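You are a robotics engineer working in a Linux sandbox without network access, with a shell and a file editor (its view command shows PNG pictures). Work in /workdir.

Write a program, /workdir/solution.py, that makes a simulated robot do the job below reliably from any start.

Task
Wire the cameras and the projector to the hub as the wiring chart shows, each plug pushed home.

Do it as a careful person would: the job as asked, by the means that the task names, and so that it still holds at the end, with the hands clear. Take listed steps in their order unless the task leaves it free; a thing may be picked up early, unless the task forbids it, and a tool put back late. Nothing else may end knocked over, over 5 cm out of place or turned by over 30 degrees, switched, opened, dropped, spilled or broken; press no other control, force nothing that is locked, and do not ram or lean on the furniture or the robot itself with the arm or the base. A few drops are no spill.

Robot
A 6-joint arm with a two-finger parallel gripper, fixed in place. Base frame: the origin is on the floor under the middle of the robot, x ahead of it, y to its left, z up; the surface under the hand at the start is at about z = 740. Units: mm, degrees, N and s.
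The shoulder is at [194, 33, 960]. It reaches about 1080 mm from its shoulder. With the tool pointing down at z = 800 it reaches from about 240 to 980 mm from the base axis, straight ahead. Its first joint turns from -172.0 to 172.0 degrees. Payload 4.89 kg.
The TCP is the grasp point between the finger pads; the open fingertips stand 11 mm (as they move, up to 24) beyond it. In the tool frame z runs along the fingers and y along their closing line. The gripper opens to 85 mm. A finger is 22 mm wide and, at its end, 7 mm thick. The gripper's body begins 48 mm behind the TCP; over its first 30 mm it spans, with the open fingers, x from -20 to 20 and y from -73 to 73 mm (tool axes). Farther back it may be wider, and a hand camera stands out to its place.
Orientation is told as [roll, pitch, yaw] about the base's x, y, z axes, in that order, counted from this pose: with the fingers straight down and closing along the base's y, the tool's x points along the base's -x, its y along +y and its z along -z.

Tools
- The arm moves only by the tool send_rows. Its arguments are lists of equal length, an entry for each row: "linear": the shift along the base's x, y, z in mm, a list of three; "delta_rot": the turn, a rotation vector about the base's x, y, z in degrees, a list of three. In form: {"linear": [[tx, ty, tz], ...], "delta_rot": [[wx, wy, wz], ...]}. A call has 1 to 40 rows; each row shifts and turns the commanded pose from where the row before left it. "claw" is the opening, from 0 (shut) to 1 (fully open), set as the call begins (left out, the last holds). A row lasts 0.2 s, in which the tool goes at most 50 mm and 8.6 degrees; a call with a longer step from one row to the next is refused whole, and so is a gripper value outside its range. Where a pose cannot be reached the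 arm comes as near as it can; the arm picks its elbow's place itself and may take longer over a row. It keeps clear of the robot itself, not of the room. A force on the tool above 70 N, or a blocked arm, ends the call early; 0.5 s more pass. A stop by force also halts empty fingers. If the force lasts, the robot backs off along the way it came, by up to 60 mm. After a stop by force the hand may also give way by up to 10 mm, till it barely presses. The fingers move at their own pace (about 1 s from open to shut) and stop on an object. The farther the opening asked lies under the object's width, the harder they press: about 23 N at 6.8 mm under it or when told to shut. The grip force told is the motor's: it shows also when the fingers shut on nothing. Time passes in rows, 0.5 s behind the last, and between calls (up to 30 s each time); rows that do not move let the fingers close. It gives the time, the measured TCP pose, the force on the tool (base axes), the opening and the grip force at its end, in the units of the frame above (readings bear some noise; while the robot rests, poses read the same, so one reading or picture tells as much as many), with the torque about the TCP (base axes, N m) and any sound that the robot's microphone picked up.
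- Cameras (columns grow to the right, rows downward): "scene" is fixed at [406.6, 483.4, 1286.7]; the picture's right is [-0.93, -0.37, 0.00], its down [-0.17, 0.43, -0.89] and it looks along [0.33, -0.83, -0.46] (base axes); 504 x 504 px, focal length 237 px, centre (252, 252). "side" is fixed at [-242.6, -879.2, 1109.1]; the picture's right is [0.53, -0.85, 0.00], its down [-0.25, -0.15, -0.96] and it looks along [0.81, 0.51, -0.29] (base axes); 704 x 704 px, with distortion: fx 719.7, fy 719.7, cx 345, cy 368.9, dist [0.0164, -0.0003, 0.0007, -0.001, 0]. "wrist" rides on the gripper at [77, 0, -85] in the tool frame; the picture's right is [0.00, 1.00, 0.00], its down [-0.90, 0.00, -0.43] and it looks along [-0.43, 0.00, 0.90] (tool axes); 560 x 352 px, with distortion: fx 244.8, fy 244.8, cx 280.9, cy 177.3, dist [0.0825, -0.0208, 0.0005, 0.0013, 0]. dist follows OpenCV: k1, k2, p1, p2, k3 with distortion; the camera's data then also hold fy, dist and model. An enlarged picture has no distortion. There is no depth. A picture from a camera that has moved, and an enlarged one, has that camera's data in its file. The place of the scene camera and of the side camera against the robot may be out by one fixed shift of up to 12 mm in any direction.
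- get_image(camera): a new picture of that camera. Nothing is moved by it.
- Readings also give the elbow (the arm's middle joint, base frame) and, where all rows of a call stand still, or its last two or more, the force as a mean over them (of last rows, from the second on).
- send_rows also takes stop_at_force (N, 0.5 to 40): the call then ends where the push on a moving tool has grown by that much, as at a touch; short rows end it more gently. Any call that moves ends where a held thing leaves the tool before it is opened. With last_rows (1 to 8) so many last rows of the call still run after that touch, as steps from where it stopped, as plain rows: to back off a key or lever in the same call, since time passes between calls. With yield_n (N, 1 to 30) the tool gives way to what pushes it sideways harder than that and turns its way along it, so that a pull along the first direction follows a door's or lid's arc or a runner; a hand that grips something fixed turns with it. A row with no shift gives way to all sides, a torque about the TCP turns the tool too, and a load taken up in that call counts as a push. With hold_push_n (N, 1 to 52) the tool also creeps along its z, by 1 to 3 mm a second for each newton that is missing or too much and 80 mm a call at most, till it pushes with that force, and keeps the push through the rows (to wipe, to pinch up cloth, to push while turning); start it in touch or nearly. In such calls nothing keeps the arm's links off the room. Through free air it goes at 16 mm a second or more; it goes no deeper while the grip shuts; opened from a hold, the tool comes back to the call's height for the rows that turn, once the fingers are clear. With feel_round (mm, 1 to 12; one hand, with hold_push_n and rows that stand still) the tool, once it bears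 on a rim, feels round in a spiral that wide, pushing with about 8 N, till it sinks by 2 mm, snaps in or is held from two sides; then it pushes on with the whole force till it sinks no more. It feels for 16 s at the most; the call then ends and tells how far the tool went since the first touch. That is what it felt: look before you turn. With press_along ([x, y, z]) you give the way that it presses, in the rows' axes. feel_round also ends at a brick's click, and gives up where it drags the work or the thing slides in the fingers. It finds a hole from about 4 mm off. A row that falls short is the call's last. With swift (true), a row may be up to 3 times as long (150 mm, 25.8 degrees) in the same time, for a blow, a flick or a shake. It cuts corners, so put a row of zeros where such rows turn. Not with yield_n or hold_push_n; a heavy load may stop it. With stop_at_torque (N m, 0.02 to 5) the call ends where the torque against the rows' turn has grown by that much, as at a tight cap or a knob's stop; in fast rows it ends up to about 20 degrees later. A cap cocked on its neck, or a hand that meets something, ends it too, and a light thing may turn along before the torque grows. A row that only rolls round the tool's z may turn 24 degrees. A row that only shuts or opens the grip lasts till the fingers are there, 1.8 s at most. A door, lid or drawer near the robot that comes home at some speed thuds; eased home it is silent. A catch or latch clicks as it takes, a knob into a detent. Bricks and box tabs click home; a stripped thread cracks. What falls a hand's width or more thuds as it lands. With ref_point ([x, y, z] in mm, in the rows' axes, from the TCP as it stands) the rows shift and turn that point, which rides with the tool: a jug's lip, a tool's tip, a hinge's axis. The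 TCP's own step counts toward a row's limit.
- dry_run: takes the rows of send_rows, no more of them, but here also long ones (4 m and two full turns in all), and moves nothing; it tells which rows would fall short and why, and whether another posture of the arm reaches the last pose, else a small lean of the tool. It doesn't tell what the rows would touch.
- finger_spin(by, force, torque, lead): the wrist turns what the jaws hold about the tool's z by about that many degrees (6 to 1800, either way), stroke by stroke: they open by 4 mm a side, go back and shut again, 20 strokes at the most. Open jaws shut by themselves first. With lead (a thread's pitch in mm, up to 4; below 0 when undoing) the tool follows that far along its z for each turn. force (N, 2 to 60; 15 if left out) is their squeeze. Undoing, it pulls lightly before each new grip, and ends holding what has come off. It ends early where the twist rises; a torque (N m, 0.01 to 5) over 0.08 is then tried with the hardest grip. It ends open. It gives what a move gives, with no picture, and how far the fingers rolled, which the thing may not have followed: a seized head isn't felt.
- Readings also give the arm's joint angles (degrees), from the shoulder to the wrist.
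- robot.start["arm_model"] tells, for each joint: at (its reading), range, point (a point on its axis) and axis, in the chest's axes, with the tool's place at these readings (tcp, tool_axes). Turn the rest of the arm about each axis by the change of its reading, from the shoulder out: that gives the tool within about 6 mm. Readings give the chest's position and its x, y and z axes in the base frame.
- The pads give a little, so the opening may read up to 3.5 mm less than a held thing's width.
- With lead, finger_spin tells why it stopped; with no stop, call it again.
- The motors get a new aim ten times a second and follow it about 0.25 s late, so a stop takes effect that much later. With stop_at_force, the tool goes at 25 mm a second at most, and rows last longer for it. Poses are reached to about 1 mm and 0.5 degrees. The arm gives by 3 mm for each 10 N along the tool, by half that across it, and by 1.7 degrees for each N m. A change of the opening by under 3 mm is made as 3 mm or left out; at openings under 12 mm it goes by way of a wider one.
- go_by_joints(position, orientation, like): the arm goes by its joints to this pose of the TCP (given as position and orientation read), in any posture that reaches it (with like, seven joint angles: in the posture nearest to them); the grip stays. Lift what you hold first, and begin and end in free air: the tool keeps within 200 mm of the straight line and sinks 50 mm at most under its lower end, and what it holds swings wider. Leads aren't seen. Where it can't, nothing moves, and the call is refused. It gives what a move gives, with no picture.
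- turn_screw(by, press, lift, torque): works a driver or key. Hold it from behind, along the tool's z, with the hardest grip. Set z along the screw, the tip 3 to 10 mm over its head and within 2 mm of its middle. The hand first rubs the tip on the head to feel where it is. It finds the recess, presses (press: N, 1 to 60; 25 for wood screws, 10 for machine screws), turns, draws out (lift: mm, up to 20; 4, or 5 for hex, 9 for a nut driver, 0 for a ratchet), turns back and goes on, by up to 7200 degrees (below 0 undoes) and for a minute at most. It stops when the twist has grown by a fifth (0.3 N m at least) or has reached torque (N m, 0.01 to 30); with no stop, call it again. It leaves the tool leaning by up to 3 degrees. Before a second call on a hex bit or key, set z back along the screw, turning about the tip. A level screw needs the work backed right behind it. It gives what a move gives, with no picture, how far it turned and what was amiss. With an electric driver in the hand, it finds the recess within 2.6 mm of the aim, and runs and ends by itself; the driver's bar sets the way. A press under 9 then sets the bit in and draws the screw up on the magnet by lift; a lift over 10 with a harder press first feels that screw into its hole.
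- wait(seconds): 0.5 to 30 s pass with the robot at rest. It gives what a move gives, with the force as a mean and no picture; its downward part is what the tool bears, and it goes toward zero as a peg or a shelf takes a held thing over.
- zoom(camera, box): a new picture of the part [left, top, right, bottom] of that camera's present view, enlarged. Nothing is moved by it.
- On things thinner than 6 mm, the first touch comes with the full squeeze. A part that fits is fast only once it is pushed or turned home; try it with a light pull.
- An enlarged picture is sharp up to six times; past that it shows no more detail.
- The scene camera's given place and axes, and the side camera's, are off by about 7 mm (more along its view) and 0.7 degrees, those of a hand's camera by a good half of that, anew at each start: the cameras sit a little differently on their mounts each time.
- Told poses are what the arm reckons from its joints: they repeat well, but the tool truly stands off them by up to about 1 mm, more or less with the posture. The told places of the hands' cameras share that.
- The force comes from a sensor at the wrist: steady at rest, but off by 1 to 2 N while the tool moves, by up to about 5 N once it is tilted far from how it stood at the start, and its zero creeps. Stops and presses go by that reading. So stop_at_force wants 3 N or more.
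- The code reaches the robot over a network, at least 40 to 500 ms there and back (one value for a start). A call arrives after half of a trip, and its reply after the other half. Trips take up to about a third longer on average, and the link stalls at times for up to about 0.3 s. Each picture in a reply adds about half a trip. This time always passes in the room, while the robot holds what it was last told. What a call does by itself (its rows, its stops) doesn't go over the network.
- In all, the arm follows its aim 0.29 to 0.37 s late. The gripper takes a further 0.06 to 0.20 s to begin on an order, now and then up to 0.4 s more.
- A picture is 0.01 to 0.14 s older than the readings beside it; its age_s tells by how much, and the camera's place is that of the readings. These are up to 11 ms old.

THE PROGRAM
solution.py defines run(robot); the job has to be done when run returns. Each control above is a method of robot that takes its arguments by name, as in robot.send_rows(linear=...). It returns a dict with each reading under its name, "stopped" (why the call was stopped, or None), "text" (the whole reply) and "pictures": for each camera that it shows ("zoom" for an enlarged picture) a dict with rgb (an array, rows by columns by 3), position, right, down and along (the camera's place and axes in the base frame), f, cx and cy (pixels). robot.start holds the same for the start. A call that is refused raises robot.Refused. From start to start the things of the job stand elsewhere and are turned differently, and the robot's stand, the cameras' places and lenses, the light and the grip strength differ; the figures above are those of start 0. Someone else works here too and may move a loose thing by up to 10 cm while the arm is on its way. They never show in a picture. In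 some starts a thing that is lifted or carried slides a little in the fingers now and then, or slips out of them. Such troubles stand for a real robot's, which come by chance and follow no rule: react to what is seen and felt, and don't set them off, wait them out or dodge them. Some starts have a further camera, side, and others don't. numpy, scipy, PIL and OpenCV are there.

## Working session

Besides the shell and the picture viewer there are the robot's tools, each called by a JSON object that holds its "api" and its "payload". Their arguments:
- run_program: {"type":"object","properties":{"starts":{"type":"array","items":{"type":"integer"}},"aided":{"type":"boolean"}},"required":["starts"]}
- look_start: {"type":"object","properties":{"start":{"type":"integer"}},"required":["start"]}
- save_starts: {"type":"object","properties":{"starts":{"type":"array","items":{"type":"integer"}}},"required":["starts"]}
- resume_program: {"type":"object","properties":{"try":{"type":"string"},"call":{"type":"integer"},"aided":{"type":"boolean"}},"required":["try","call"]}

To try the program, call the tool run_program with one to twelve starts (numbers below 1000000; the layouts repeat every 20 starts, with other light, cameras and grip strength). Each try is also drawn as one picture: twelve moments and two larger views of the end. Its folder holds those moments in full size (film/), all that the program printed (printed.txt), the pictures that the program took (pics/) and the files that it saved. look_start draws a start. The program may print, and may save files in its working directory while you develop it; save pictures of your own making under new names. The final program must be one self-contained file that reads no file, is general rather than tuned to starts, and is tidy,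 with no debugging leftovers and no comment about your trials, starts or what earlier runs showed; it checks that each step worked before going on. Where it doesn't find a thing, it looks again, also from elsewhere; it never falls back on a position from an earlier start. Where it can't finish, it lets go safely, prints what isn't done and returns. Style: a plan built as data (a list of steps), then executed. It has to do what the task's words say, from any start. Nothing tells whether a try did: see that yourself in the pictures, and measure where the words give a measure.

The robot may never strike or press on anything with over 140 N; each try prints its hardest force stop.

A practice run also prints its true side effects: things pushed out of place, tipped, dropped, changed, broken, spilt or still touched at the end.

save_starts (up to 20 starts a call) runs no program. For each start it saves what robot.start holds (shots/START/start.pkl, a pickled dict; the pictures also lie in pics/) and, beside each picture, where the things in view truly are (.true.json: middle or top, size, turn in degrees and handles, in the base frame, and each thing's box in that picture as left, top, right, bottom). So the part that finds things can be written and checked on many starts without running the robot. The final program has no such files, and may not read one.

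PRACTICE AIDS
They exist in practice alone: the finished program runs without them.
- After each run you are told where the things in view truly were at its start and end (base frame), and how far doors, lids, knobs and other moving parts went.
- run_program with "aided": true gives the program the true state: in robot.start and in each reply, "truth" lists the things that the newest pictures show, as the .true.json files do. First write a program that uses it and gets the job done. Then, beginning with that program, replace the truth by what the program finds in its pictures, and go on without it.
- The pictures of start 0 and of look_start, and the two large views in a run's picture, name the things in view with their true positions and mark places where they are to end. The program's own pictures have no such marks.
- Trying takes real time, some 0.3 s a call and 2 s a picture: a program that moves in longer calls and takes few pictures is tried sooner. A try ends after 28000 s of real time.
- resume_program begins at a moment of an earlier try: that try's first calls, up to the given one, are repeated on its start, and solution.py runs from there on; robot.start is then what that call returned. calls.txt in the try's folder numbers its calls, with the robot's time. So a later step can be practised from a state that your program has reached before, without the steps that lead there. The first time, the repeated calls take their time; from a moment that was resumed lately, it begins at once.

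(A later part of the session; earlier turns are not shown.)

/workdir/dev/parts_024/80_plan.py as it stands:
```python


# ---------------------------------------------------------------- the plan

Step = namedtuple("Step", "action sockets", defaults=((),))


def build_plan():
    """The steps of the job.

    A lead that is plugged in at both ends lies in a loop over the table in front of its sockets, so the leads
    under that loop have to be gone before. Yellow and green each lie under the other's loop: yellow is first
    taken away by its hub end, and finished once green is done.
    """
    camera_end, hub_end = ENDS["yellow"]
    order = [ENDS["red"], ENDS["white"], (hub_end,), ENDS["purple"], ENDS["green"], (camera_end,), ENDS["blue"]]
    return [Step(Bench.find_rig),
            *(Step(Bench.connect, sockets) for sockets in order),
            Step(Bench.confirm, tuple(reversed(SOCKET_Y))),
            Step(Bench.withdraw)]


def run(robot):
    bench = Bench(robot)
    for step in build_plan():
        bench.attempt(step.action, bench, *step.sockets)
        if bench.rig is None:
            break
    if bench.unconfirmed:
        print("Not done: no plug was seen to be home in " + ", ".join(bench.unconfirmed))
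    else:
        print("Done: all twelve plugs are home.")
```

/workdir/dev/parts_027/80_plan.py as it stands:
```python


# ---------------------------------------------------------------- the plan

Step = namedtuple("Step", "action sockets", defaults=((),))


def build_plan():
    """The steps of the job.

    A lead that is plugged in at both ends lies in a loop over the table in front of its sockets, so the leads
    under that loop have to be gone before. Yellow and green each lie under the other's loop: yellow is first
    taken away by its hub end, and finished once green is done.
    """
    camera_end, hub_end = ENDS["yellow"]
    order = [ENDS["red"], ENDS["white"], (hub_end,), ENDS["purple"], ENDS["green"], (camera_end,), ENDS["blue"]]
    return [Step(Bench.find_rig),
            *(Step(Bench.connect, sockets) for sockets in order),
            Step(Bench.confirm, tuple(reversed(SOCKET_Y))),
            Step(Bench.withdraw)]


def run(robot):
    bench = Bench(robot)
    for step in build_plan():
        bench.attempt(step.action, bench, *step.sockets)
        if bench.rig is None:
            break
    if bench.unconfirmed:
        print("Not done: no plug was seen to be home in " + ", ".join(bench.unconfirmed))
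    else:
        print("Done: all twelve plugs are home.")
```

```bash
cd /workdir && cat dev/parts/10_head.py dev/parts/20_arm.py
```

```text
"""Wire the scan rig: plug six leads into the cameras, the projector and the hub.

The hand camera finds the rig, calibrates itself on the sockets and finds the plugs.
A plan of steps is then built from the wiring chart and carried out.
Units are mm, degrees and N; places are in the base frame unless said otherwise.
"""
from collections import namedtuple
from dataclasses import dataclass, replace
from functools import lru_cache, partial
from operator import itemgetter

import cv2
import numpy as np
from scipy import ndimage
from scipy.optimize import least_squares
from scipy.spatial.transform import Rotation

# ---------------------------------------------------------------- the job

# The wiring chart: lead, device socket, hub socket.
CHART = [
    ("blue", "CAMERA A DATA", "HUB DATA A"),
    ("yellow", "CAMERA A SYNC", "HUB SYNC A"),
    ("white", "PROJECTOR VIDEO", "HUB VIDEO"),
    ("red", "PROJECTOR POWER", "HUB POWER"),
    ("green", "CAMERA B DATA", "HUB DATA B"),
    ("purple", "CAMERA B SYNC", "HUB SYNC B"),
]

# A kind of plug: its body's width and height, its metal tip's length, width and height.
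Kind = namedtuple("Kind", "width height tip tip_width tip_height")
DATA, VIDEO = Kind(17, 11, 8.5, 12, 4.5), Kind(20, 12, 8.5, 14, 4.5)
POWER, SYNC = Kind(12, 12, 9, 5.5, 5.5), Kind(11, 11, 14, 3.5, 3.5)
KIND = {"blue": DATA, "green": DATA, "white": VIDEO, "red": POWER, "yellow": SYNC, "purple": SYNC}
BODY, BEVEL, SLEEVE, CORD, CORD_WIDTH = 28.0, 2.4, 9.0, 380.0, 4.0

# The rig as it is built. Rig axes: x into the sockets, y along the rail to the left, z up.
SOCKET_Y = {
    "CAMERA B SYNC": -134, "CAMERA B DATA": -96,
    "HUB SYNC B": 0, "HUB DATA B": 38, "HUB POWER": 76,
    "HUB VIDEO": 114, "HUB SYNC A": 152, "HUB DATA A": 190,
    "PROJECTOR POWER": 288, "PROJECTOR VIDEO": 332,
    "CAMERA A SYNC": 426, "CAMERA A DATA": 464,
}
ENDS = {lead: (device, hub) for lead, device, hub in CHART}
SOCKET_LEAD = {name: lead for lead, ends in ENDS.items() for name in ends}
SOCKET_KIND = {name: KIND[lead] for name, lead in SOCKET_LEAD.items()}
# Housings: right end, left end, depth.
HOUSINGS = [(-153, -77, 56), (-30, 220, 66), (256, 364, 76), (407, 483, 56)]
SOCKET_HEIGHT, HOUSING_HEIGHT = 45.0, 78.0
RIG_MIDDLE = 165.0
TABLE_Z = 740.0

# ---------------------------------------------------------------- geometry

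UP = np.array([0.0, 0.0, 1.0])
TOOL_DOWN = np.diag([-1.0, 1.0, -1.0])


class Trouble(Exception):
    """A step did not work out."""


def wrap(angle):
    return (angle + 180.0) % 360.0 - 180.0


def heading(yaw):
    return np.array([np.cos(np.radians(yaw)), np.sin(np.radians(yaw)), 0.0])


def yaw_of(vector):
    return float(np.degrees(np.arctan2(vector[1], vector[0])))


def unit(vector):
    return vector / max(np.linalg.norm(vector), 1e-9)


def lattice(*spans):
    """All combinations of the values in the spans, as points."""
    return np.stack(np.meshgrid(*spans, indexing="ij"), -1).reshape(-1, len(spans))


def turned(roll, pitch, yaw):
    return Rotation.from_euler("xyz", [roll, pitch, yaw], degrees=True).as_matrix()


class View:
    """A picture with its camera. `mount` corrects the told camera: shift and turn in its own axes."""

    def __init__(self, picture, mount=None):
        self.picture = picture
        self.rgb = np.ascontiguousarray(picture["rgb"])
        self.size = np.array(self.rgb.shape[1::-1])
        self.focal = np.array([picture["f"], picture.get("fy", picture["f"])], float)
        self.centre = np.array([picture["cx"], picture["cy"]], float) - 0.5
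        self.dist = np.array(picture.get("dist", np.zeros(5)), float)
        self.origin = np.array(picture["position"], float)
        self.axes = np.array([picture["right"], picture["down"], picture["along"]], float)
        if mount is not None:
            self.origin = self.origin + mount[:3] @ self.axes
            self.axes = Rotation.from_rotvec(mount[3:], degrees=True).as_matrix() @ self.axes

    def project(self, points):
        """Pixels of points; what lies behind or far beside the camera lands outside the picture."""
        local = (np.asarray(points, float) - self.origin) @ self.axes.T
        depth = np.maximum(local[..., 2], 1e-3)
        x, y = local[..., 0] / depth, local[..., 1] / depth
        k1, k2, p1, p2, k3 = self.dist
        r2 = np.minimum(x * x + y * y, 3.0)
        gain = 1 + r2 * (k1 + r2 * (k2 + r2 * k3))
        x, y = np.clip(x, -9, 9), np.clip(y, -9, 9)
        u = x * gain + 2 * p1 * x * y + p2 * (r2 + 2 * x * x)
        v = y * gain + 2 * p2 * x * y + p1 * (r2 + 2 * y * y)
        return np.stack([u, v], -1) * self.focal + self.centre

    def rays(self, pixels):
        flat = ((np.asarray(pixels, float) - self.centre) / self.focal).reshape(-1, 1, 2)
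        flat = cv2.undistortPoints(flat, np.eye(3), self.dist).reshape(-1, 2)
        return np.c_[flat, np.ones(len(flat))] @ self.axes

    def on_plane(self, pixels, point, normal=UP):
        rays = self.rays(pixels)
        return self.origin + rays * ((point - self.origin) @ normal / (rays @ normal))[:, None]

    def sample(self, image, points, how=cv2.INTER_LINEAR):
        """The values of an image of this view at a grid of points; 0 outside the picture."""
        pixels = self.project(points).astype(np.float32)
        return cv2.remap(image, pixels[..., 0], pixels[..., 1], how)

    def free_of_hand(self):
        """1 where the open hand does not show in a picture of the hand camera, else 0."""
        u, v = np.meshgrid(*((np.arange(n) - c) / f for n, c, f in zip(self.size, self.centre, self.focal)))
        side = np.abs(u)
        finger = (v > 0.13) & (side > 0.33) & (v > 0.85 * (side - 0.45))
        return (~(finger | (v > 0.62))).astype(np.float32)


@dataclass
class Rig:
    """Where the rig stands: the hub's rightmost socket and the way into the sockets."""
    origin: np.ndarray
    yaw: float

    @property
    def axes(self):
        return turned(0, 0, self.yaw)

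    @property
    def table(self):
        return self.origin[2] - SOCKET_HEIGHT

    def to_base(self, points):
        return self.origin + np.asarray(points, float) @ self.axes.T

    def from_base(self, points):
        return (np.asarray(points, float) - self.origin) @ self.axes

    def above_table(self, x, y, height):
        return self.to_base([x, y, height - SOCKET_HEIGHT])

    def socket(self, name):
        return self.to_base([0, SOCKET_Y[name], 0])


# ---------------------------------------------------------------- the arm

# A pose of the tool. The yaw is not wrapped, so that it tells how far the wrist is wound.
# At no roll and pitch the fingers point down and the camera looks along the yaw.
Pose = namedtuple("Pose", "position yaw pitch roll", defaults=(0.0, 0.0))
NEUTRAL = Pose(np.zeros(3), 0.0)

# How far the arm stretches from shoulder to wrist, and where the wrist is from the TCP.
ARM_LENGTH, WRIST_BACK, WRIST_UP = 811.0, 100.0, 242.0
FINGER_REACH = 24.0
FULL_OPENING = 85.0
TRAVEL, CARRY, CREEP = 45.0, 20.0, 3.0  # mm in a row


def tool_axes(pose):
    return turned(pose.roll, pose.pitch, pose.yaw) @ TOOL_DOWN


class Arm:
    """Moves the tool to poses and takes pictures with the hand camera."""

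    def __init__(self, robot):
        self.robot = robot
        self.reply = robot.start
        self.mount = np.zeros(6)
        model = robot.start["arm_model"]
        chest = np.array(robot.start["chest position"], float)
        self.pivot = chest + model["point"][0]
        self.offset = float((np.array(model["tcp"]) - model["point"][0]) @ model["axis"][1])
        self.wrist_range = model["range"][-1]
        self.aim = self.pose
        self.snaps = 0  # heard so far

    def note(self, reply):
        self.reply = reply
        self.snaps += "snap" in reply["text"]

    @property
    def pose(self):
        """The measured pose."""
        roll, pitch, yaw = self.reply["orientation"]
        winding = self.reply["joint angles"][0] - self.reply["joint angles"][-1]
        return Pose(np.array(self.reply["position"], float), winding + wrap(yaw - winding), pitch, roll)

    @property
    def force(self):
        return np.array(self.reply["contact_force"], float)

    @property
    def opening(self):
        return self.reply["grip_width"]

    def wound(self, position, yaw):
        """The nearest yaw that the wrist can take at that place."""
        out = (position - self.pivot)[:2]
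        shoulder = yaw_of(out) - np.degrees(np.arcsin(min(1.0, self.offset / np.linalg.norm(out))))
        low, high = self.wrist_range
        return float(shoulder - np.clip(wrap(shoulder - yaw), low + 4, high - 4))

    def within_reach(self, pose):
        """The pose, drawn in as far as is needed for the arm to get there."""
        wrist = pose.position - WRIST_UP * tool_axes(pose)[:, 2] - self.pivot
        reach = np.hypot(np.sqrt(max(ARM_LENGTH ** 2 - wrist[2] ** 2, 0.0)) + WRIST_BACK, self.offset)
        excess = max(0.0, 1 - reach / np.linalg.norm(wrist[:2]))
        return pose._replace(position=pose.position - excess * wrist * [1, 1, 0])

    def move(self, *poses, step=TRAVEL, opening=None, guard=None):
        """Goes through the poses. Returns False if it was stopped, as by a push of `guard` N."""
        rows, last = [], self.aim
        for pose in poses:
            start, end = (np.r_[p.position, p.yaw, p.pitch, p.roll] for p in (last, pose))
            turn = np.abs(end - start)[3:].sum() / (8.0 if step >= TRAVEL else 5.0)
            count = int(np.ceil(max(np.linalg.norm((end - start)[:3]) / step, turn, 1)))
            rows += [Pose(row[:3], *row[3:]) for row in np.linspace(start, end, count + 1)[1:]]
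            last = pose
        options = {}
        if opening is not None:
            options["claw"] = float(np.clip(opening / FULL_OPENING, 0, 1))
        if guard is not None:
            options["stop_at_force"] = guard
        for first in range(0, len(rows), 40):
            chunk = [self.aim] + rows[first:first + 40]
            pairs = list(zip(chunk, chunk[1:]))
            turns = [Rotation.from_matrix(tool_axes(b) @ tool_axes(a).T) for a, b in pairs]
            self.note(self.robot.send_rows(
                linear=[(b.position - a.position).tolist() for a, b in pairs],
                delta_rot=[turn.as_rotvec(degrees=True).tolist() for turn in turns], **options))
            goal, pose = chunk[-1], self.pose
            short = np.linalg.norm(pose.position - goal.position) > 16 or abs(pose.yaw - goal.yaw) > 4
            failed = short or self.reply["stopped"]
            # The robot counts the next rows from where it got to.
            self.aim = pose if failed or "out of reach" in self.reply["text"] else goal
            if failed:
                return False
        return True

    def go(self, *poses, **options):
        """A move that has to get there."""
        if not self.move(*poses, **options):
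            raise Trouble(self.reply["stopped"] or "the arm fell short")

    def shifted(self, shift):
        return self.aim._replace(position=self.aim.position + shift)

    def settle(self, pose, run_up):
        """Comes to a pose by a short run-up, and takes out what the arm misses it by when it comes that way."""
        aim = pose
        for _ in range(3):
            self.go(aim._replace(position=aim.position - run_up), aim, step=CREEP)
            self.rest()
            miss = pose.position - self.pose.position
            if np.linalg.norm(np.cross(miss, run_up)) < 0.35 * np.linalg.norm(run_up):
                break
            aim = aim._replace(position=aim.position + np.clip(miss, -2, 2))

    def rest(self):
        self.note(self.robot.wait(seconds=0.5))

    def pause(self):
        """Comes to rest in free air. The next moves count from where the tool stands, so errors do not add up."""
        self.rest()
        self.aim = self.pose

    def grip(self, opening):
        """Opens or shuts the fingers and waits for them."""
        self.move(self.aim, opening=opening)
        self.rest()

    def look(self, box=None):
        """A picture of the hand camera, or of a part of it. An overexposed one is taken again."""
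        def glare(picture):
            return np.mean(picture["rgb"][..., 1] >= 253)

        pictures = []
        while len(pictures) < 5 and all(glare(picture) > 0.15 for picture in pictures):
            if box is None:
                pictures.append(self.robot.get_image(camera="wrist")["pictures"]["wrist"])
            else:
                pictures.append(self.robot.zoom(camera="wrist", box=[round(edge) for edge in box])["pictures"]["zoom"])
        return View(min(pictures, key=glare), self.mount)

    def look_at(self, point, width):
        """An enlarged picture, `width` mm across, of a point in sight of the hand camera."""
        start = self.robot.start
        before, now = turned(*start["orientation"]) @ TOOL_DOWN, tool_axes(self.pose)
        camera = View(start["pictures"]["wrist"], self.mount)
        as_at_start = np.array(start["position"]) + before @ now.T @ (point - self.pose.position)
        depth = (as_at_start - camera.origin) @ camera.axes[2]
        half = np.clip(camera.focal[0] * width / depth, camera.size[0] / 6, camera.size[0]) / 2
        half = half * camera.size / camera.size[0]
        middle = np.clip(camera.project(as_at_start), half, camera.size - half)
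        return self.look([*(middle - half), *(middle + half)])
```

```bash
cd /workdir && cat dev/parts/70_bench.py dev/parts/80_plan.py
```

```text
# ---------------------------------------------------------------- handling the leads

CARRY_HEIGHT = 100.0
CORD_PULL, HOME_PUSH = 5.0, 38.0
SEATED_GAP = 1.2
TIP_OVER = 60.0
LOOP_DEPTH = 165.0
# Offsets (left, up) at which a socket is tried.
PROBES = [(0, 0.2), (0, 1.0), (0, -1.0), (0, 0), (0.9, 0), (-0.9, 0), (0, 2.2), (0, -2.2)]

# A place to lay a plug, and how good it is.
Spot = namedtuple("Spot", "place score")


class Bench:
    """The work at the rig."""

    def __init__(self, robot):
        self.arm = Arm(robot)
        self.rig = None
        self.scout = None
        self.way_back = []
        self.troubles = 0  # since the last plug went home
        self.moves = 0  # of the lead in work, since then
        self.stuck = 0  # troubles since the last such move
        self.unconfirmed = list(SOCKET_Y)

    def attempt(self, action, *arguments):
        """Runs an action. If it does not work out, says why, lets go safely and returns False."""
        try:
            action(*arguments)
        except (Trouble, self.arm.robot.Refused) as trouble:
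            print(f"Trouble: {trouble}")
            self.put_back()
            return False
        return True

    # ---- taking and letting go

    def has_room(self, grasp):
        return clearance(self.rig, grasp.pose, grasp.opening, self.scout.filled) > 2.5

    def least_crowded(self, grasps, measure):
        """The first of the grasps that no cord is in the way of or, the more has failed, one that brushes cords."""
        best, least = None, min(0.01 * 4 ** self.troubles, 0.5)
        for grasp in filter(self.has_room, grasps):
            share = measure(grasp)
            if share < 0.002:
                return grasp
            if share < least:
                best, least = grasp, share
        return best

    def take(self, grasp):
        """Goes down along the fingers and shuts them. Returns the table's height as they felt it."""
        arm, table = self.arm, self.rig.table
        along = tool_axes(grasp.pose)[:, 2]

        def short_by(distance):
            return grasp.pose._replace(position=grasp.pose.position - distance * along)

        def left():
            arm.rest()
            return (grasp.pose.position - arm.pose.position) @ along

        arm.go(short_by((grasp.pose.position[2] - arm.aim.position[2]) / along[2]), opening=grasp.opening)
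        arm.move(short_by(3.0), guard=6.0)
        if left() > 6.5:
            raise Trouble("something is in the fingers' way")
        if hand_points(grasp.pose, grasp.opening)[:, 2].min() > table + 1.5:
            arm.go(grasp.pose)
        elif not arm.move(short_by(-3.0), step=0.7, guard=4.0):
            arm.go(short_by(left() + (1.0 if grasp.width > CORD_WIDTH else 0.0)))
            felt = hand_points(arm.aim, grasp.opening)[:, 2].min() - 1.0
            table = felt if abs(felt - table) < 1.5 else table
        arm.grip(0.0)
        if not 0.4 * grasp.width < arm.opening < grasp.width + 2.0:
            raise Trouble(f"the fingers shut to {arm.opening:.1f} mm instead of {grasp.width:.0f} mm")
        self.way_back = [arm.aim._replace(position=arm.aim.position - along)]
        return table

    def pick(self, plug, grasp):
        """Takes a plug. Returns it as it is held, or None if it is not held by its narrow sides."""
        plug = replace(plug, front=plug.front + (self.take(grasp) - self.rig.table) * UP)
        held = plug.carried(self.arm.pose, NEUTRAL)
        if self.arm.opening < plug.kind.width - 1.2:
            return None
        return Plug(plug.lead, held.front * [1, 0, 1], 0.0, held.pitch, held.tilt if held.is_flat else held.roll)

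    def carry(self, *poses):
        """Moves what is held through the poses, without pulling hard on its cord."""
        arm = self.arm
        unloaded = arm.force
        for pose in poses:
            pose = arm.within_reach(pose)
            self.way_back.append(arm.aim)
            for _ in range(3):
                arrived = arm.move(pose, step=CARRY, guard=CORD_PULL)
                if not arrived:
                    arm.rest()
                if arm.opening < 1.0:
                    raise Trouble("the lead has slipped out of the fingers")
                if arrived or np.linalg.norm(arm.force - unloaded) > CORD_PULL - 1.5:
                    break
            if not arrived:
                raise Trouble("the lead is caught, or the arm cannot get there")

    def let_go(self):
        """Opens the fingers a little, draws them out and rolls them upright, so that nothing rides along."""
        arm = self.arm
        self.way_back = []
        arm.grip(min(max(arm.opening + 7.0, 13.0), FULL_OPENING))
        out = arm.shifted(-30 * tool_axes(arm.aim)[:, 2])
        arm.move(out, out._replace(position=out.position + 20 * UP, roll=0.0), guard=8.0)

    def put_back(self):
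        """After a trouble: takes what is still held back to where it came from, and lets go."""
        for pose in self.way_back[::-1]:
            if self.arm.opening > 1.0:
                self.arm.move(pose, step=CARRY, guard=CORD_PULL + 3)
        self.let_go()

    # ---- moving a lead about

    def tether(self, lead):
        """Where the cord leaves the lead's seated plug, or None if both ends are loose."""
        names = [name for name in self.scout.filled if SOCKET_LEAD[name] == lead]
        return self.scout.seated(names[0]).to_base([-BODY - SLEEVE, 0, 0]) if names else None

    def free_spot(self, lead, anchor, near, far, favoured):
        """The place on the table with most room, about between `near` and `far` from an anchor."""
        table = self.scout.table
        distance = np.linalg.norm((table.places - anchor)[..., :2], axis=-1)
        score = np.minimum(table.room(lead), 60.0)
        score -= 0.4 * np.maximum(near - distance, 0) + np.maximum(distance - far, 0)
        score -= 0.06 * np.linalg.norm(table.places - favoured, axis=-1)
        return Spot(table.places[np.unravel_index(score.argmax(), score.shape)], score.max())

    def landing(self, name):
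        """Where to lay the other end of a loose lead when one end goes into this socket."""
        lead = SOCKET_LEAD[name]
        side = np.sign(np.mean([SOCKET_Y[end] for end in ENDS[lead]]) - SOCKET_Y[name])
        favoured = self.rig.above_table(-200, SOCKET_Y[name] + 260 * side, 0)
        return self.free_spot(lead, self.rig.socket(name), 260, 350, favoured)

    def rising(self):
        """The pose at carrying height straight over the hand's present place."""
        return Pose(np.r_[self.arm.aim.position[:2], self.rig.table + CARRY_HEIGHT], self.arm.aim.yaw)

    def lifted_way(self, spot, goal, hanging=CORD):
        """The way to a goal on which a loose lead is lifted clear, and laid out from a spot toward the goal."""
        start, onward = self.rising(), unit((goal.position - spot) * [1, 1, 0])
        course = goal.yaw + wrap(yaw_of(onward) - goal.yaw)
        over = np.r_[(spot + 30 * onward)[:2], self.rig.table + hanging + 25]
        top = over + 90 * UP
        return [start, Pose(np.r_[(0.6 * start.position + 0.4 * top)[:2], top[2]], (start.yaw + course) / 2),
                Pose(top, course), Pose(over, course), Pose(0.4 * over + 0.6 * goal.position + 65 * UP, course), goal]

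    def tethered_way(self, tether, goal, slack=CORD):
        """The way to a goal on which the slack of a lead that is plugged in at one end stays off the table."""
        rig, start = self.rig, self.rising()
        way = [start]
        for share in (0.25, 0.5, 0.75):
            place = start.position + share * (goal.position - start.position)
            x, y, _ = rig.from_base(place)
            height = np.sqrt(max((0.71 * slack) ** 2 - np.sum((place - tether)[:2] ** 2), 0))
            way.append(Pose(rig.above_table(min(x, -100), y, np.clip(height, CARRY_HEIGHT, 200)),
                            start.yaw + share * (goal.yaw - start.yaw)))
        return way + [goal]

    def lay_out(self, lead, length, on_edge=False):
        """Lays a lead so that a loose plug lies free and flat. The lead is held `length` mm from that plug."""
        arm, rig, here = self.arm, self.rig, self.arm.aim.position
        tether = self.tether(lead)
        if tether is None:
            spot = self.free_spot(lead, here, 60, 240, rig.above_table(-210, rig.from_base(here)[1], 0)).place
            place = self.free_spot(lead, spot, 220 - length, 300 - length, here).place
            yaw = yaw_of(place - spot)
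        else:
            side = np.sign(rig.from_base(here)[1] - rig.from_base(tether)[1]) * (-1 if self.moves else 1)
            spot = self.free_spot(lead, tether, 250, 310, tether + rig.axes @ [-170, 500 * side, 0]).place
            yaw = yaw_of(spot - tether)
            x, y, z = rig.from_base(spot - (length + BODY / 2 if length else 0.0) * heading(yaw))
            place = rig.to_base([min(x, -85.0), y, z])
        self.moves, self.stuck = self.moves + 1, 0
        # A plug on its edge is tipped over toward the rig, as the hand leans away from it.
        roll = -TIP_OVER * np.sign(wrap(yaw - rig.yaw)) if on_edge else 0.0
        end = Pose(np.r_[place[:2], rig.table], arm.wound(place, yaw), 0.0, roll)
        end = end._replace(position=end.position + UP * (rig.table + 2.0 - hand_points(end, 22.0)[:, 2].min()))
        goal = Pose(np.r_[place[:2], rig.table + CARRY_HEIGHT + 20], end.yaw)
        rest = CORD - length
        self.carry(*(self.lifted_way(spot, goal, rest) if tether is None else self.tethered_way(tether, goal, rest)))
        if on_edge:
            arm.go(goal._replace(roll=roll))
        arm.move(end, guard=CORD_PULL)
        self.let_go()

    def cord_holds(self, lead, rough):
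        """Places on the cord, the best first, as (length to the loose plug, point, yaw toward that plug)."""
        table, tether, holds = self.scout.table, self.tether(lead), []
        points, yaws = table.cord(lead)
        if rough is not None:
            trail = follow(points, yaws, rough.to_base([-BODY - SLEEVE, 0, 0]), rough.yaw + 180)
            holds = [(length + SLEEVE, point, way + 180) for length, point, way in trail]
        elif tether is not None:
            trail = follow(points, yaws, tether, self.rig.yaw + 180)
            holds = [(CORD - length, point, way) for length, point, way in trail]
        wanted = (35, 70, 120)[(self.moves + self.troubles) % 3]
        holds = sorted((hold for hold in holds if 20 < hold[0] < CORD / 2), key=lambda hold: abs(hold[0] - wanted))
        far_out = [tether is None or np.linalg.norm(point - tether) > 130 for point in points]
        holds += [(CORD / 2, point, yaw) for point, yaw in zip(points[far_out], yaws[far_out])]
        return sorted(holds, key=lambda hold: cord_crowding(table, lead, cord_grasp(self.rig, *hold[1:])) > 0.03)

    def pull_out(self, lead, rough):
        """Frees a plug that cannot be taken where it lies, by moving the lead by its cord."""
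        arm, rig, scout, looked = self.arm, self.rig, self.scout, []
        for length, point, yaw in self.cord_holds(lead, rough):
            if len(looked) == 4 or any(np.linalg.norm(point - other) < 25 for other in looked):
                continue
            grasp = cord_grasp(rig, point, arm.wound(point, yaw))
            if not self.least_crowded([grasp], partial(cord_crowding, scout.table, lead)):
                continue
            looked.append(point)
            view, labels = scout.from_above(point, grasp.pose.yaw)
            close = TableMap(rig, [(view, labels)])
            nearest = sorted(zip(*close.cord(lead)), key=lambda entry: np.linalg.norm(entry[0] - point))[:8]
            grasps = [cord_grasp(rig, place, arm.wound(place, yaw + wrap(2 * (way - yaw)) / 2))
                      for place, way in nearest]
            grasp = self.least_crowded(grasps, partial(cord_crowding, close, lead))
            if grasp:
                self.take(raised_to_cord(close, lead, grasp, view.origin))
                return self.lay_out(lead, length)
        raise Trouble("it cannot be taken anywhere")

    # ---- plugging in

    def lean(self, name):
        """How far the hand has to lean back to have reach to spare at a socket."""
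        for lean in (0.0, 5.0, 10.0, 15.0):
            beyond = Pose(self.rig.to_base([25, SOCKET_Y[name], 20]), self.rig.yaw, -lean)
            if np.allclose(self.arm.within_reach(beyond).position, beyond.position):
                break
        return lean

    def bring(self, held, name):
        """Carries the held plug to just in front of its socket."""
        rig, tether = self.rig, self.tether(held.lead)
        front = Pose(rig.above_table(-100.0, SOCKET_Y[name], CARRY_HEIGHT), self.arm.wound(rig.socket(name), rig.yaw))
        way = self.lifted_way(self.landing(name).place, front) if tether is None else self.tethered_way(tether, front)
        before = pose_for(held, replace(self.scout.seated(name, held.kind.tip + 8), roll=held.spin), front.yaw)
        self.carry(*way, before._replace(position=before.position + rig.axes @ [-10, 0, 25]), before)

    def insert(self, held, name):
        """Puts the held plug into the socket before it and pushes it home."""
        arm, rig, tip, inward = self.arm, self.rig, held.kind.tip, self.rig.axes[:, 0]
        arm.pause()
        self.way_back.append(arm.aim)
        held, view = self.scout.in_hand(held)
        snaps = arm.snaps
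        socket, seen = replace(self.scout.seated(name), roll=held.spin), find_socket(view, rig, name, 2.5)
        if seen is not None:
            socket = replace(socket, front=seen)
        for offset in PROBES:
            arm.settle(pose_for(held, socket.nudged(np.r_[-2.5 - tip, offset, 0, 0, 0]), arm.aim.yaw), 3.0 * inward)
            arm.move(arm.shifted(7.0 * inward), step=1.5, guard=14.0)
            arm.rest()
            x, y, z = rig.from_base(held.carried(NEUTRAL, arm.pose).front)
            if x + tip > 1.7 and np.hypot(y - SOCKET_Y[name], z) < 2.5:
                self.push_home(-x)
                if arm.snaps == snaps:
                    self.scout.in_hand(held)  # it may have slid in the fingers instead of going in
                self.scout.filled[name] = held.spin
                return self.let_go()
        raise Trouble(f"the plug does not enter {name}")

    def push_home(self, distance):
        """Pushes the held plug on by a distance and firmly against the housing, then eases off."""
        arm, inward, start = self.arm, self.rig.axes[:, 0], self.arm.pose.position
        arm.move(arm.shifted((distance + 9.0) * inward), step=2.0, guard=HOME_PUSH)
        arm.rest()
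        if (arm.pose.position - start) @ inward < distance - 3.0:
            raise Trouble("the plug does not go in far enough")
        arm.go(arm.aim._replace(position=arm.pose.position + 0.8 * inward))

    def secure(self, name):
        """Sees that a plug is home, and pushes it again if it stands out."""
        scout = self.scout
        for _ in range(3):
            gap = scout.gap(name)
            if gap is None:
                scout.filled.pop(name, None)
                raise Trouble(f"there is no plug in {name}")
            scout.filled.setdefault(name, 0.0)
            if gap < SEATED_GAP:
                return
            grasp = next(plug_grasps(self.rig, scout.seated(name, gap), self.arm.aim.yaw, self.lean(name)))
            self.take(grasp._replace(opening=grasp.width + 7.0))
            self.push_home(gap)
            self.let_go()
        raise Trouble(f"the plug in {name} does not go home")

    def loose_ends(self, lead, wanted):
        """Pairs loose plugs with the wanted sockets. The best first: lying flat, with the cord left untwisted."""
        free = sorted(set(ENDS[lead]) - set(self.scout.filled), key=SOCKET_Y.get)
        seen = self.scout.table.plugs(lead)
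        plugs, spare = seen[:len(free)], seen[len(free):len(free) + 1]
        if len(plugs) == 2:
            left = heading(plugs[0].yaw + 90) + heading(plugs[1].yaw + 90)
            plugs.sort(key=lambda plug: plug.middle @ left)
        pairs = list(zip(plugs, free))
        ends = sorted((pair for pair in pairs if pair[1] in wanted), key=lambda pair: -self.landing(pair[1]).score)
        ends += [(plug, wanted[0]) for plug, name in pairs if name not in wanted]
        return sorted(ends, key=lambda end: end[0].on_edge) + [(plug, wanted[0]) for plug in spare]

    def plug_in(self, lead, wanted):
        """Plugs in one loose end of a lead or, if none can be taken well, moves it to where it can be."""
        scout = self.scout
        scout.survey((0, 50, -50)[self.troubles % 3])
        ends = self.loose_ends(lead, wanted)
        if self.troubles % 2:
            ends[:2] = ends[:2][::-1]
        time_to_move = self.stuck % 3 == 2
        for rough, name in [] if time_to_move else ends:
            plug, sights = scout.inspect(rough)
            if plug is None or (plug.on_edge and self.moves % 3 == 2):
                continue
            grasps = plug_grasps(self.rig, plug, self.arm.wound(plug.middle, plug.yaw), self.lean(name))
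            grasp = self.least_crowded(grasps, crowding(plug, sights))
            if grasp is None:
                continue
            held = self.pick(plug, grasp)
            if held is None:
                return self.lay_out(lead, 0.0, plug.is_flat)
            self.bring(held, name)
            self.insert(held, name)
            self.secure(name)
            self.troubles = self.moves = self.stuck = 0
            return
        self.pull_out(lead, ends[0][0] if ends else None)

    # ---- the steps of the plan

    def find_rig(self):
        self.rig = locate_rig(self.arm)
        self.scout = Scout(self.arm, self.rig)

    def connect(self, *sockets):
        """Fills one or both sockets of a lead."""
        lead = SOCKET_LEAD[sockets[0]]
        self.troubles = self.moves = self.stuck = 0
        while wanted := [name for name in sockets if name not in self.scout.filled]:
            if self.troubles + self.moves >= 10:
                raise Trouble(f"the {lead} lead could not be plugged in")
            if not self.attempt(self.plug_in, lead, wanted):
                self.troubles, self.stuck = self.troubles + 1, self.stuck + 1

    def connect_if_under(self, lead, other):
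        """Connects a lead ahead of its turn if one of its plugs lies where the other lead's loop is going to be."""
        left, right = (SOCKET_Y[name] for name in ENDS[other])
        self.scout.survey()
        for plug in self.scout.table.plugs(lead)[:2]:
            x, y, _ = self.rig.from_base(plug.middle)
            if np.hypot(x / LOOP_DEPTH, (2 * y - left - right) / (abs(left - right) + 2 * BODY)) < 1:
                return self.connect(*ENDS[lead])

    def check(self, sockets):
        """Looks at the sockets, and notes those whose plug is not home."""
        gaps = {name: self.scout.gap(name) for name in sockets}
        self.unconfirmed = [name for name, gap in gaps.items() if gap is None or gap >= SEATED_GAP]

    def confirm(self, *sockets):
        """Looks at the sockets once more. After mending any, it looks at all of them again."""
        self.check(sockets)
        for _ in range(3):
            if not self.unconfirmed:
                return
            for name in self.unconfirmed:
                self.attempt(self.secure, name)
                self.attempt(self.connect, name)
            self.check(sockets)

    def withdraw(self):
        """Takes the open hand up and away from the rig."""
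        position = self.rig.above_table(-170, RIG_MIDDLE, 300)
        self.scout.fly(Pose(position, self.arm.wound(position, self.rig.yaw)), FULL_OPENING)


# ---------------------------------------------------------------- the plan

Step = namedtuple("Step", "action arguments", defaults=((),))


def build_plan():
    """The steps of the job.

    A lead that is plugged in at both ends lies in a loop over the table in front of its sockets, so the leads
    under that loop have to be gone before. Yellow and green each lie under the other's loop: yellow is first
    taken away by its hub end, and finished once green is done.
    """
    camera_end, hub_end = ENDS["yellow"]
    return [
        Step(Bench.find_rig),
        Step(Bench.connect, ENDS["red"]),
        Step(Bench.connect, ENDS["white"]),
        Step(Bench.connect, (hub_end,)),
        Step(Bench.connect, ENDS["purple"]),
        Step(Bench.connect, ENDS["green"]),
        Step(Bench.connect_if_under, ("blue", "yellow")),
        Step(Bench.connect, (camera_end,)),
        Step(Bench.connect, ENDS["blue"]),
        Step(Bench.confirm, tuple(reversed(SOCKET_Y))),
        Step(Bench.withdraw),
    ]


def run(robot):
    bench = Bench(robot)
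    for step in build_plan():
        bench.attempt(step.action, bench, *step.arguments)
        if bench.rig is None:
            break
    if bench.unconfirmed:
        print("Not done: no plug was seen to be home in " + ", ".join(bench.unconfirmed))
    else:
        print("Done: all twelve plugs are home.")
```

```bash
cd /workdir && cat dev/parts/50_hand.py dev/parts/60_survey.py dev/parts/65_eyes.py
```

```text
# ---------------------------------------------------------------- room for the hand

# A way to take hold: the tool's pose, the opening on the way down, the width of what is taken.
Grasp = namedtuple("Grasp", "pose opening width")

PAD_HALF, PAD_THICK = 11.0, 7.0
CHART_X = 85.0


def hand_points(pose, opening):
    """Points over the outside of the hand and its camera."""
    half = opening / 2
    z, thick, wide = np.array([
        (-160, 45, 45), (-102, 37, 50), (-83, 18, 67), (-50, 18, 65), (-22, 14, half + 30), (-9, PAD_HALF, half + 24),
        (16, PAD_HALF, half + 14), (20, PAD_HALF, half + PAD_THICK), (FINGER_REACH, PAD_HALF, half + PAD_THICK)]).T
    points = lattice([-1, 0, 1], np.linspace(-1, 1, 7), np.arange(-160, FINGER_REACH + 1, 4))
    points[:, 0] *= np.interp(points[:, 2], z, thick)
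    points[:, 1] *= np.interp(points[:, 2], z, wide)
    fittings = lattice([-53, 66, 82, 98], [-17, 0, 17], [-120, -100, -83])
    return pose.position + np.vstack([points, fittings]) @ tool_axes(pose).T


def clearance(rig, pose, opening, filled=()):
    """How far the hand stays from the rig, from the chart behind it and from plugs in sockets."""
    boxes = [([0, right, 0], [depth, left, HOUSING_HEIGHT + 4]) for right, left, depth in HOUSINGS]
    boxes.append(([-7, HOUSINGS[0][0] - 30, 0], [CHART_X, HOUSINGS[-1][1] + 30, 13]))
    boxes.append(([CHART_X, HOUSINGS[0][0], 0], [300, HOUSINGS[-1][1], 300]))
    boxes += [([-BODY - SLEEVE, SOCKET_Y[name] - 10, SOCKET_HEIGHT - 6], [0, SOCKET_Y[name] + 10, SOCKET_HEIGHT + 6])
              for name in filled]
    points = rig.from_base(hand_points(pose, opening)) + SOCKET_HEIGHT * UP
    return min(np.linalg.norm(points - np.clip(points, low, high), axis=1).min() for low, high in boxes)


def lowered(rig, pose, opening, height):
    """The pose drawn back along the fingers until they stay at least that high over the table."""
    along = tool_axes(pose)[:, 2]
    lack = max(0.0, rig.table + height - hand_points(pose, opening)[:, 2].min())
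    return pose._replace(position=pose.position + along * lack / along[2])


def without(plug, view, labels):
    """A sight in which the plug itself does not count as a lead."""
    own = np.zeros_like(labels)
    for solid in plug_solids(plug.kind):
        cv2.fillConvexPoly(own, hull_of(view, plug.to_base(solid)).astype(np.int32), 1)
    return view, np.where((cv2.dilate(own, square(9)) > 0) & (labels == LABEL[plug.lead]), OTHER, labels)


def crowding(plug, sights):
    """A measure for grasps of a plug: how much cords lie over the plug, or in the fingers' way down.

    A place counts as taken up where every sight shows one and the same lead.
    """
    view, labels = sights[0]
    over = view.sample(labels, plug.to_base(lattice(np.arange(-25, -1), [-3, 0, 3], [0]))[:, None], cv2.INTER_NEAREST)
    covered = np.mean((over > OTHER) & (over != LABEL[plug.lead]))
    sights = [without(plug, *sight) for sight in sights]

    def measure(grasp):
        aside = np.arange(grasp.width / 2 + 1.5, grasp.opening / 2 + PAD_THICK + 0.6, 1.0)
        way = lattice(np.arange(-PAD_HALF, PAD_HALF + 1), np.r_[-aside, aside], FINGER_REACH - np.arange(1, 45, 1.5))
        way = grasp.pose.position + way @ tool_axes(grasp.pose).T
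        seen = np.array([view.sample(labels, way[:, None], cv2.INTER_NEAREST) for view, labels in sights])
        return float(covered + ((seen[0] > OTHER) & (seen == seen[0]).all(0)).mean())

    return measure


def plug_grasps(rig, plug, yaw, lean):
    """Yields ways to take a plug by its sides with the hand leaning back by so much, the best first."""
    pose = Pose(None, yaw, float(np.clip(plug.pitch - lean, -25, 25)), float(np.clip(plug.tilt, -25, 25)))
    width, depth = plug.kind[:2][::-1 if plug.on_edge else 1]
    askew = np.radians(abs(plug.tilt - pose.roll))
    width = width * np.cos(askew) + depth * np.sin(askew)
    along = tool_axes(pose)[:, 2]
    for height, back, play in lattice([0.7, 4.8 if plug.is_flat else 3.0], [17.5, 20.5, 24], [10, 5]):
        point = plug.to_base([-back, 0, 0])
        taking = lowered(rig, pose._replace(position=point - along * (FINGER_REACH - depth / 2)), width + play, height)
        if (point - taking.position) @ along < FINGER_REACH + 0.5:
            yield Grasp(taking, width + play, width)


def cord_grasp(rig, point, yaw):
    return Grasp(Pose(np.r_[point[:2], rig.table + FINGER_REACH], yaw), 14.0, CORD_WIDTH)


def under_fingers(table, lead, grasp):
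    """How wide this lead's cord shows between the fingers, and the share of their place that other leads take."""
    half = grasp.opening / 2 + PAD_THICK + 1
    local = lattice(np.arange(-PAD_HALF - 1, PAD_HALF + 2), np.arange(-half, half + 1), [0])
    labels = table.values_at(table.labels, grasp.pose.position + local @ tool_axes(grasp.pose).T)
    wanted = (labels == LABEL[lead]) & (np.abs(local[:, 1]) < grasp.opening / 2 - 1)
    return wanted.sum() / (2 * PAD_HALF + 3), float(((labels > OTHER) & ~wanted).mean())


def cord_crowding(table, lead, grasp):
    width, share = under_fingers(table, lead, grasp)
    return share if 2.0 < width < 7.6 else 1.0


def raised_to_cord(table, lead, grasp, camera):
    """The grasp at the cord's height, which shows in how wide the cord looks from a camera straight above it."""
    height = (camera[2] - table.rig.table) * (1 - CORD_WIDTH / under_fingers(table, lead, grasp)[0])
    lift = height - 25.0 if height > 35.0 else 0.0
    return grasp._replace(pose=grasp.pose._replace(position=grasp.pose.position + lift * UP))


# ---------------------------------------------------------------- finding the rig

SAFE_Z = TABLE_Z + 190.0
LOOKOUT_Z = TABLE_Z + 330.0

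# Views of the sockets: along the rail, then the tool's distance, side step and height, its turn, pitch and roll.
SOCKET_VIEWS = [
    (95, 70, 0, 110, 0, -35, 0),
    (95, 45, 25, 100, -30, -30, 0),
    (95, 45, -25, 100, 30, -30, 0),
    (95, 70, 0, 80, 0, -5, 0),
    (95, 50, 0, 110, 0, -25, 20),
    (95, 50, 0, 110, 0, -25, -20),
    (-70, 60, 0, 135, 0, -30, 0),
    (240, 60, 0, 135, 0, -30, 0),
    (390, 60, 0, 145, 0, -30, 0),
]


def lookout(arm, position, yaw):
    """Looks down from high over a place; returns the view with its usable pixels."""
    position = np.r_[position[:2], LOOKOUT_Z]
    arm.go(arm.shifted(UP * max(0.0, LOOKOUT_Z - arm.aim.position[2])),
           *arc(arm, Pose(position, arm.wound(position, yaw))), opening=FULL_OPENING)
    view = arm.look()
    return view, view.free_of_hand()


def arc(arm, goal):
    """Poses that lead to the goal round the robot's foot instead of over it."""
    start, end = ((pose.position - arm.pivot)[:2] for pose in (arm.aim, goal))
    count = int(abs(yaw_of(end) - yaw_of(start)) // 25) + 1
    poses = []
    for share in np.arange(1, count) / count:
        radius = np.interp(share, [0, 1], [np.linalg.norm(start), np.linalg.norm(end)])
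        way = heading(np.interp(share, [0, 1], [yaw_of(start), yaw_of(end)]))
        position = np.r_[(arm.pivot + radius * way)[:2], goal.position[2]]
        poses.append(Pose(position, np.interp(share, [0, 1], [arm.aim.yaw, goal.yaw])))
    return poses + [goal]


def view_sockets(arm, rig, along, back, aside, height, turn, pitch, roll):
    position = rig.above_table(-back, along + aside, height)
    arm.go(Pose(position, arm.wound(position, rig.yaw + turn), pitch, roll))
    arm.grip(FULL_OPENING)
    return arm.look_at(rig.to_base([0, along, 0]), 200.0).picture


def rig_guesses(arm):
    """Yields rough places of the rig: from the fixed camera first, then from looks all round."""
    scene = View(arm.robot.start["pictures"]["scene"])
    yield spot_rig([(scene, np.ones(scene.rgb.shape[:2], np.float32))])[0]
    ahead = yaw_of(arm.aim.position - arm.pivot)
    for turn in (0, 40, -40, 80, -80):
        way = float(np.clip(ahead + turn, -130, 130))
        rig, score = spot_rig([lookout(arm, arm.pivot + 520 * heading(way), way)])
        if score > 0.35:
            yield rig


def locate_rig(arm):
    """Finds the rig, and calibrates the hand camera on its sockets."""
    for guess in rig_guesses(arm):
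        looks = [lookout(arm, guess.to_base([-110, RIG_MIDDLE + side, 0]), guess.yaw) for side in (130, -130)]
        rig, score = spot_rig(looks)
        if score < 0.35:
            continue
        position = rig.above_table(-90, 95, 140)
        arm.go(Pose(np.r_[position[:2], LOOKOUT_Z], arm.wound(position, rig.yaw)))
        arm.go(Pose(position, arm.aim.yaw, -32))
        view = arm.look_at(rig.to_base([20, 95, 0]), 360.0)
        rig, score = lock_on_hub(view, rig)
        if score < 0.4:
            continue
        pictures = [view_sockets(arm, rig, *where) for where in SOCKET_VIEWS]
        try:
            for count, reach in ((3, 9.0), (len(pictures), 7.0), (len(pictures), 2.0)):
                rig, arm.mount, seen = fit_rig(pictures[:count], rig, arm.mount, reach)
        except Trouble:
            seen = []
        if len(seen) >= 16 and len(set(seen)) >= 9:
            arm.go(Pose(np.r_[arm.aim.position[:2], SAFE_Z], arm.aim.yaw))
            return rig
        arm.mount = np.zeros(6)
    raise Trouble("the rig was not found")


# ---------------------------------------------------------------- looking at the work

OVERVIEW_BOX = [120, 5, 440, 206]
OVERVIEW_YS = (-50, 190, 430)
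FLY_HEIGHT = 150.0
AJAR = 32.0  # the opening for close looks


class Scout:
    """Takes the hand camera about the rig, and tells where the leads are."""

    def __init__(self, arm, rig):
        self.arm, self.rig = arm, rig
        self.filled = {}  # for each socket with a plug in it, that plug's roll
        self.table = None
        self.table_colour = None
        self.backdrop = None

    def seated(self, name, out=0.0):
        """The plug of a socket, standing out of it by so much."""
        front = self.rig.to_base([-out, SOCKET_Y[name], 0])
        return Plug(SOCKET_LEAD[name], front, self.rig.yaw, 0.0, self.filled.get(name, 0.0))

    def fly(self, pose, opening):
        """Takes the empty hand up, across and down to a pose."""
        arm, level = self.arm, self.rig.table + FLY_HEIGHT
        start = arm.shifted(UP * max(0.0, level - arm.aim.position[2]))
        end = pose._replace(position=pose.position + UP * max(0.0, level - pose.position[2]))
        arm.go(*map(arm.within_reach, (start, end, pose)), opening=opening)
        arm.pause()

    def sight(self, view):
        """The view with the labels of its pixels, in which only loose things count as leads."""
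        labels = label_pixels(view, table_colour(view))
        if self.backdrop is not None:
            pixels = np.argwhere(np.isin(labels, [LABEL["white"], LABEL["yellow"]]))
            if len(pixels):
                behind = self.table.values_at(self.backdrop, view.on_plane(pixels[:, ::-1], self.rig.table * UP))
                labels[tuple(pixels[labels[tuple(pixels.T)] == behind].T)] = OTHER
        for name in self.filled:
            corners = self.seated(name).to_base(lattice([-BODY - 3, 3], [-13, 13], [-7, 7]))
            cv2.fillConvexPoly(labels, hull_of(view, corners).astype(np.int32), OTHER)
        return view, labels

    def survey(self, aside=0.0):
        """Maps the table in front of the rig; `aside` shifts the points of view along the rail."""
        arm, views = self.arm, []
        here = self.rig.from_base(arm.aim.position)[1]
        for y in OVERVIEW_YS[::1 if here < OVERVIEW_YS[1] else -1]:
            position = self.rig.above_table(-120, y + aside, 330)
            self.fly(Pose(position, arm.wound(position, self.rig.yaw), 8.0), FULL_OPENING)
            views.append(arm.look(OVERVIEW_BOX))
        self.table_colour = np.median([table_colour(view) for view in views], axis=0)
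        if self.backdrop is None:
            self.table = TableMap(self.rig, [self.sight(view) for view in views])
            self.backdrop = self.table.backdrop()
        self.table = TableMap(self.rig, [self.sight(view) for view in views])

    def from_above(self, point, yaw):
        """A sight from straight over a point of the table."""
        position = np.r_[(point + 70 * heading(yaw))[:2], self.rig.table + 140]
        self.fly(Pose(position, yaw), AJAR)
        return self.sight(self.arm.look_at(point, 150.0))

    def inspect(self, rough):
        """Looks at a loose plug from above and from behind. Returns it, or None, and both sights."""
        arm, rig = self.arm, self.rig
        yaw = arm.wound(rough.middle, rough.yaw)
        sights = [self.from_above(rough.middle, yaw)]
        near = TableMap(rig, sights).plugs(rough.lead)
        if not near:
            return None, sights
        rough = min(near, key=lambda plug: np.linalg.norm(plug.middle - rough.middle))
        hover = Pose(rough.middle - 10 * heading(yaw) + 105 * UP, yaw)
        while clearance(rig, hover, AJAR) < 8 and hover.position[2] < arm.aim.position[2]:
            hover = hover._replace(position=hover.position + 5 * UP)
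        arm.go(hover._replace(position=np.r_[hover.position[:2], arm.aim.position[2]]), hover)
        arm.pause()
        sights.append(self.sight(arm.look_at(rough.middle, 120.0)))
        cues = [label_cue(view, labels, rough.lead) for view, labels in sights]
        toward_camera = sights[0][0].origin - rough.middle
        plug, share = None, 0.55
        for rise, roll in lattice([0, 7, 15, 25, 36], [0, 90, 35, -35]):
            guess = replace(rough, front=rough.front + toward_camera * rise / toward_camera[2], roll=rough.roll + roll)
            plug, share = max((plug, share), fit_plug(cues, guess, [5, 5, 4, 10, 8, 12]), key=itemgetter(1))
            if share > 0.9:
                break
        # The white plug's edges are unsure, so it counts as lying on the table unless it clearly does not.
        if plug and rough.lead == "white":
            lying, lying_share = fit_plug(cues, rough, [5, 5, 0.1, 10, 0.1, 0.1])
            plug = lying if share < min(lying_share + 0.12, 0.97) else plug
        return plug and self.settled(plug), sights

    def settled(self, plug):
        """The plug, set exactly on the table if it lies there as nearly as can be told."""
        lying = lying_plug(self.rig, plug.lead, plug.middle, plug.yaw, 90.0 * plug.on_edge)
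        if abs(plug.pitch) < 3.5 and abs(plug.tilt) < 6 and plug.middle[2] < lying.middle[2] + 1.6:
            plug = replace(lying, roll=lying.roll if plug.is_flat else plug.roll)
        return plug if plug.is_flat else replace(plug, roll=wrap(4 * plug.roll) / 4)

    def in_hand(self, held):
        """Looks at the held plug. Returns it as it now sits in the fingers, and the view."""
        pose = self.arm.pose
        expected = held.carried(NEUTRAL, pose)
        view = self.arm.look_at(expected.to_base([-5, 0, 0]), 96.0)
        cues = [colour_cue(view, held.lead, plug_ends), shade_cue(view)]
        doubt = [2.0, 0.4, 0.7, 1.0, 6.0, 8.0 if held.is_flat else 4.0]
        plug, share = fit_plug(cues, expected, doubt)
        tipped, tipped_share = fit_plug(cues, expected.nudged([0, 0, 0, 0, -14, 0]), doubt)
        if tipped_share > share + 0.04:
            plug, share = tipped, tipped_share
        if share < 0.7 or np.linalg.norm(plug.front - expected.front) > 4 or abs(plug.pitch - expected.pitch) > 10:
            raise Trouble("the plug has slid in the fingers")
        return plug.carried(pose, NEUTRAL), view

    def gap(self, name):
        """How far the plug stands out of its socket, or None if it is not there."""
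        arm, rig = self.arm, self.rig
        for back, aside, height in ((20, 0, 125), (0, 20, 135), (35, -20, 135)):
            position = rig.above_table(-back, SOCKET_Y[name] + aside, height)
            self.fly(Pose(position, arm.wound(position, rig.yaw)), 60.0)
            view = arm.look_at(self.seated(name).middle, 80.0)
            labels = label_pixels(view, self.table_colour)
            cue = colour_cue(view, SOCKET_LEAD[name], plug_outline)
            for out in (1.5, 6.0, 11.0):
                guess = self.seated(name, out)
                plug, share = fit_plug([cue], guess, [4, 1, 0.1, 2, 1, 1 if guess.is_flat else 15])
                top = plug.to_base(lattice(np.linspace(-22, -6, 9), [-3, 0, 3], [plug.kind.height / 2]))[:, None]
                if share > 0.7 and np.mean(view.sample(labels, top, cv2.INTER_NEAREST) == LABEL[plug.lead]) > 0.5:
                    return -rig.from_base(plug.front)[0]
        return None
```

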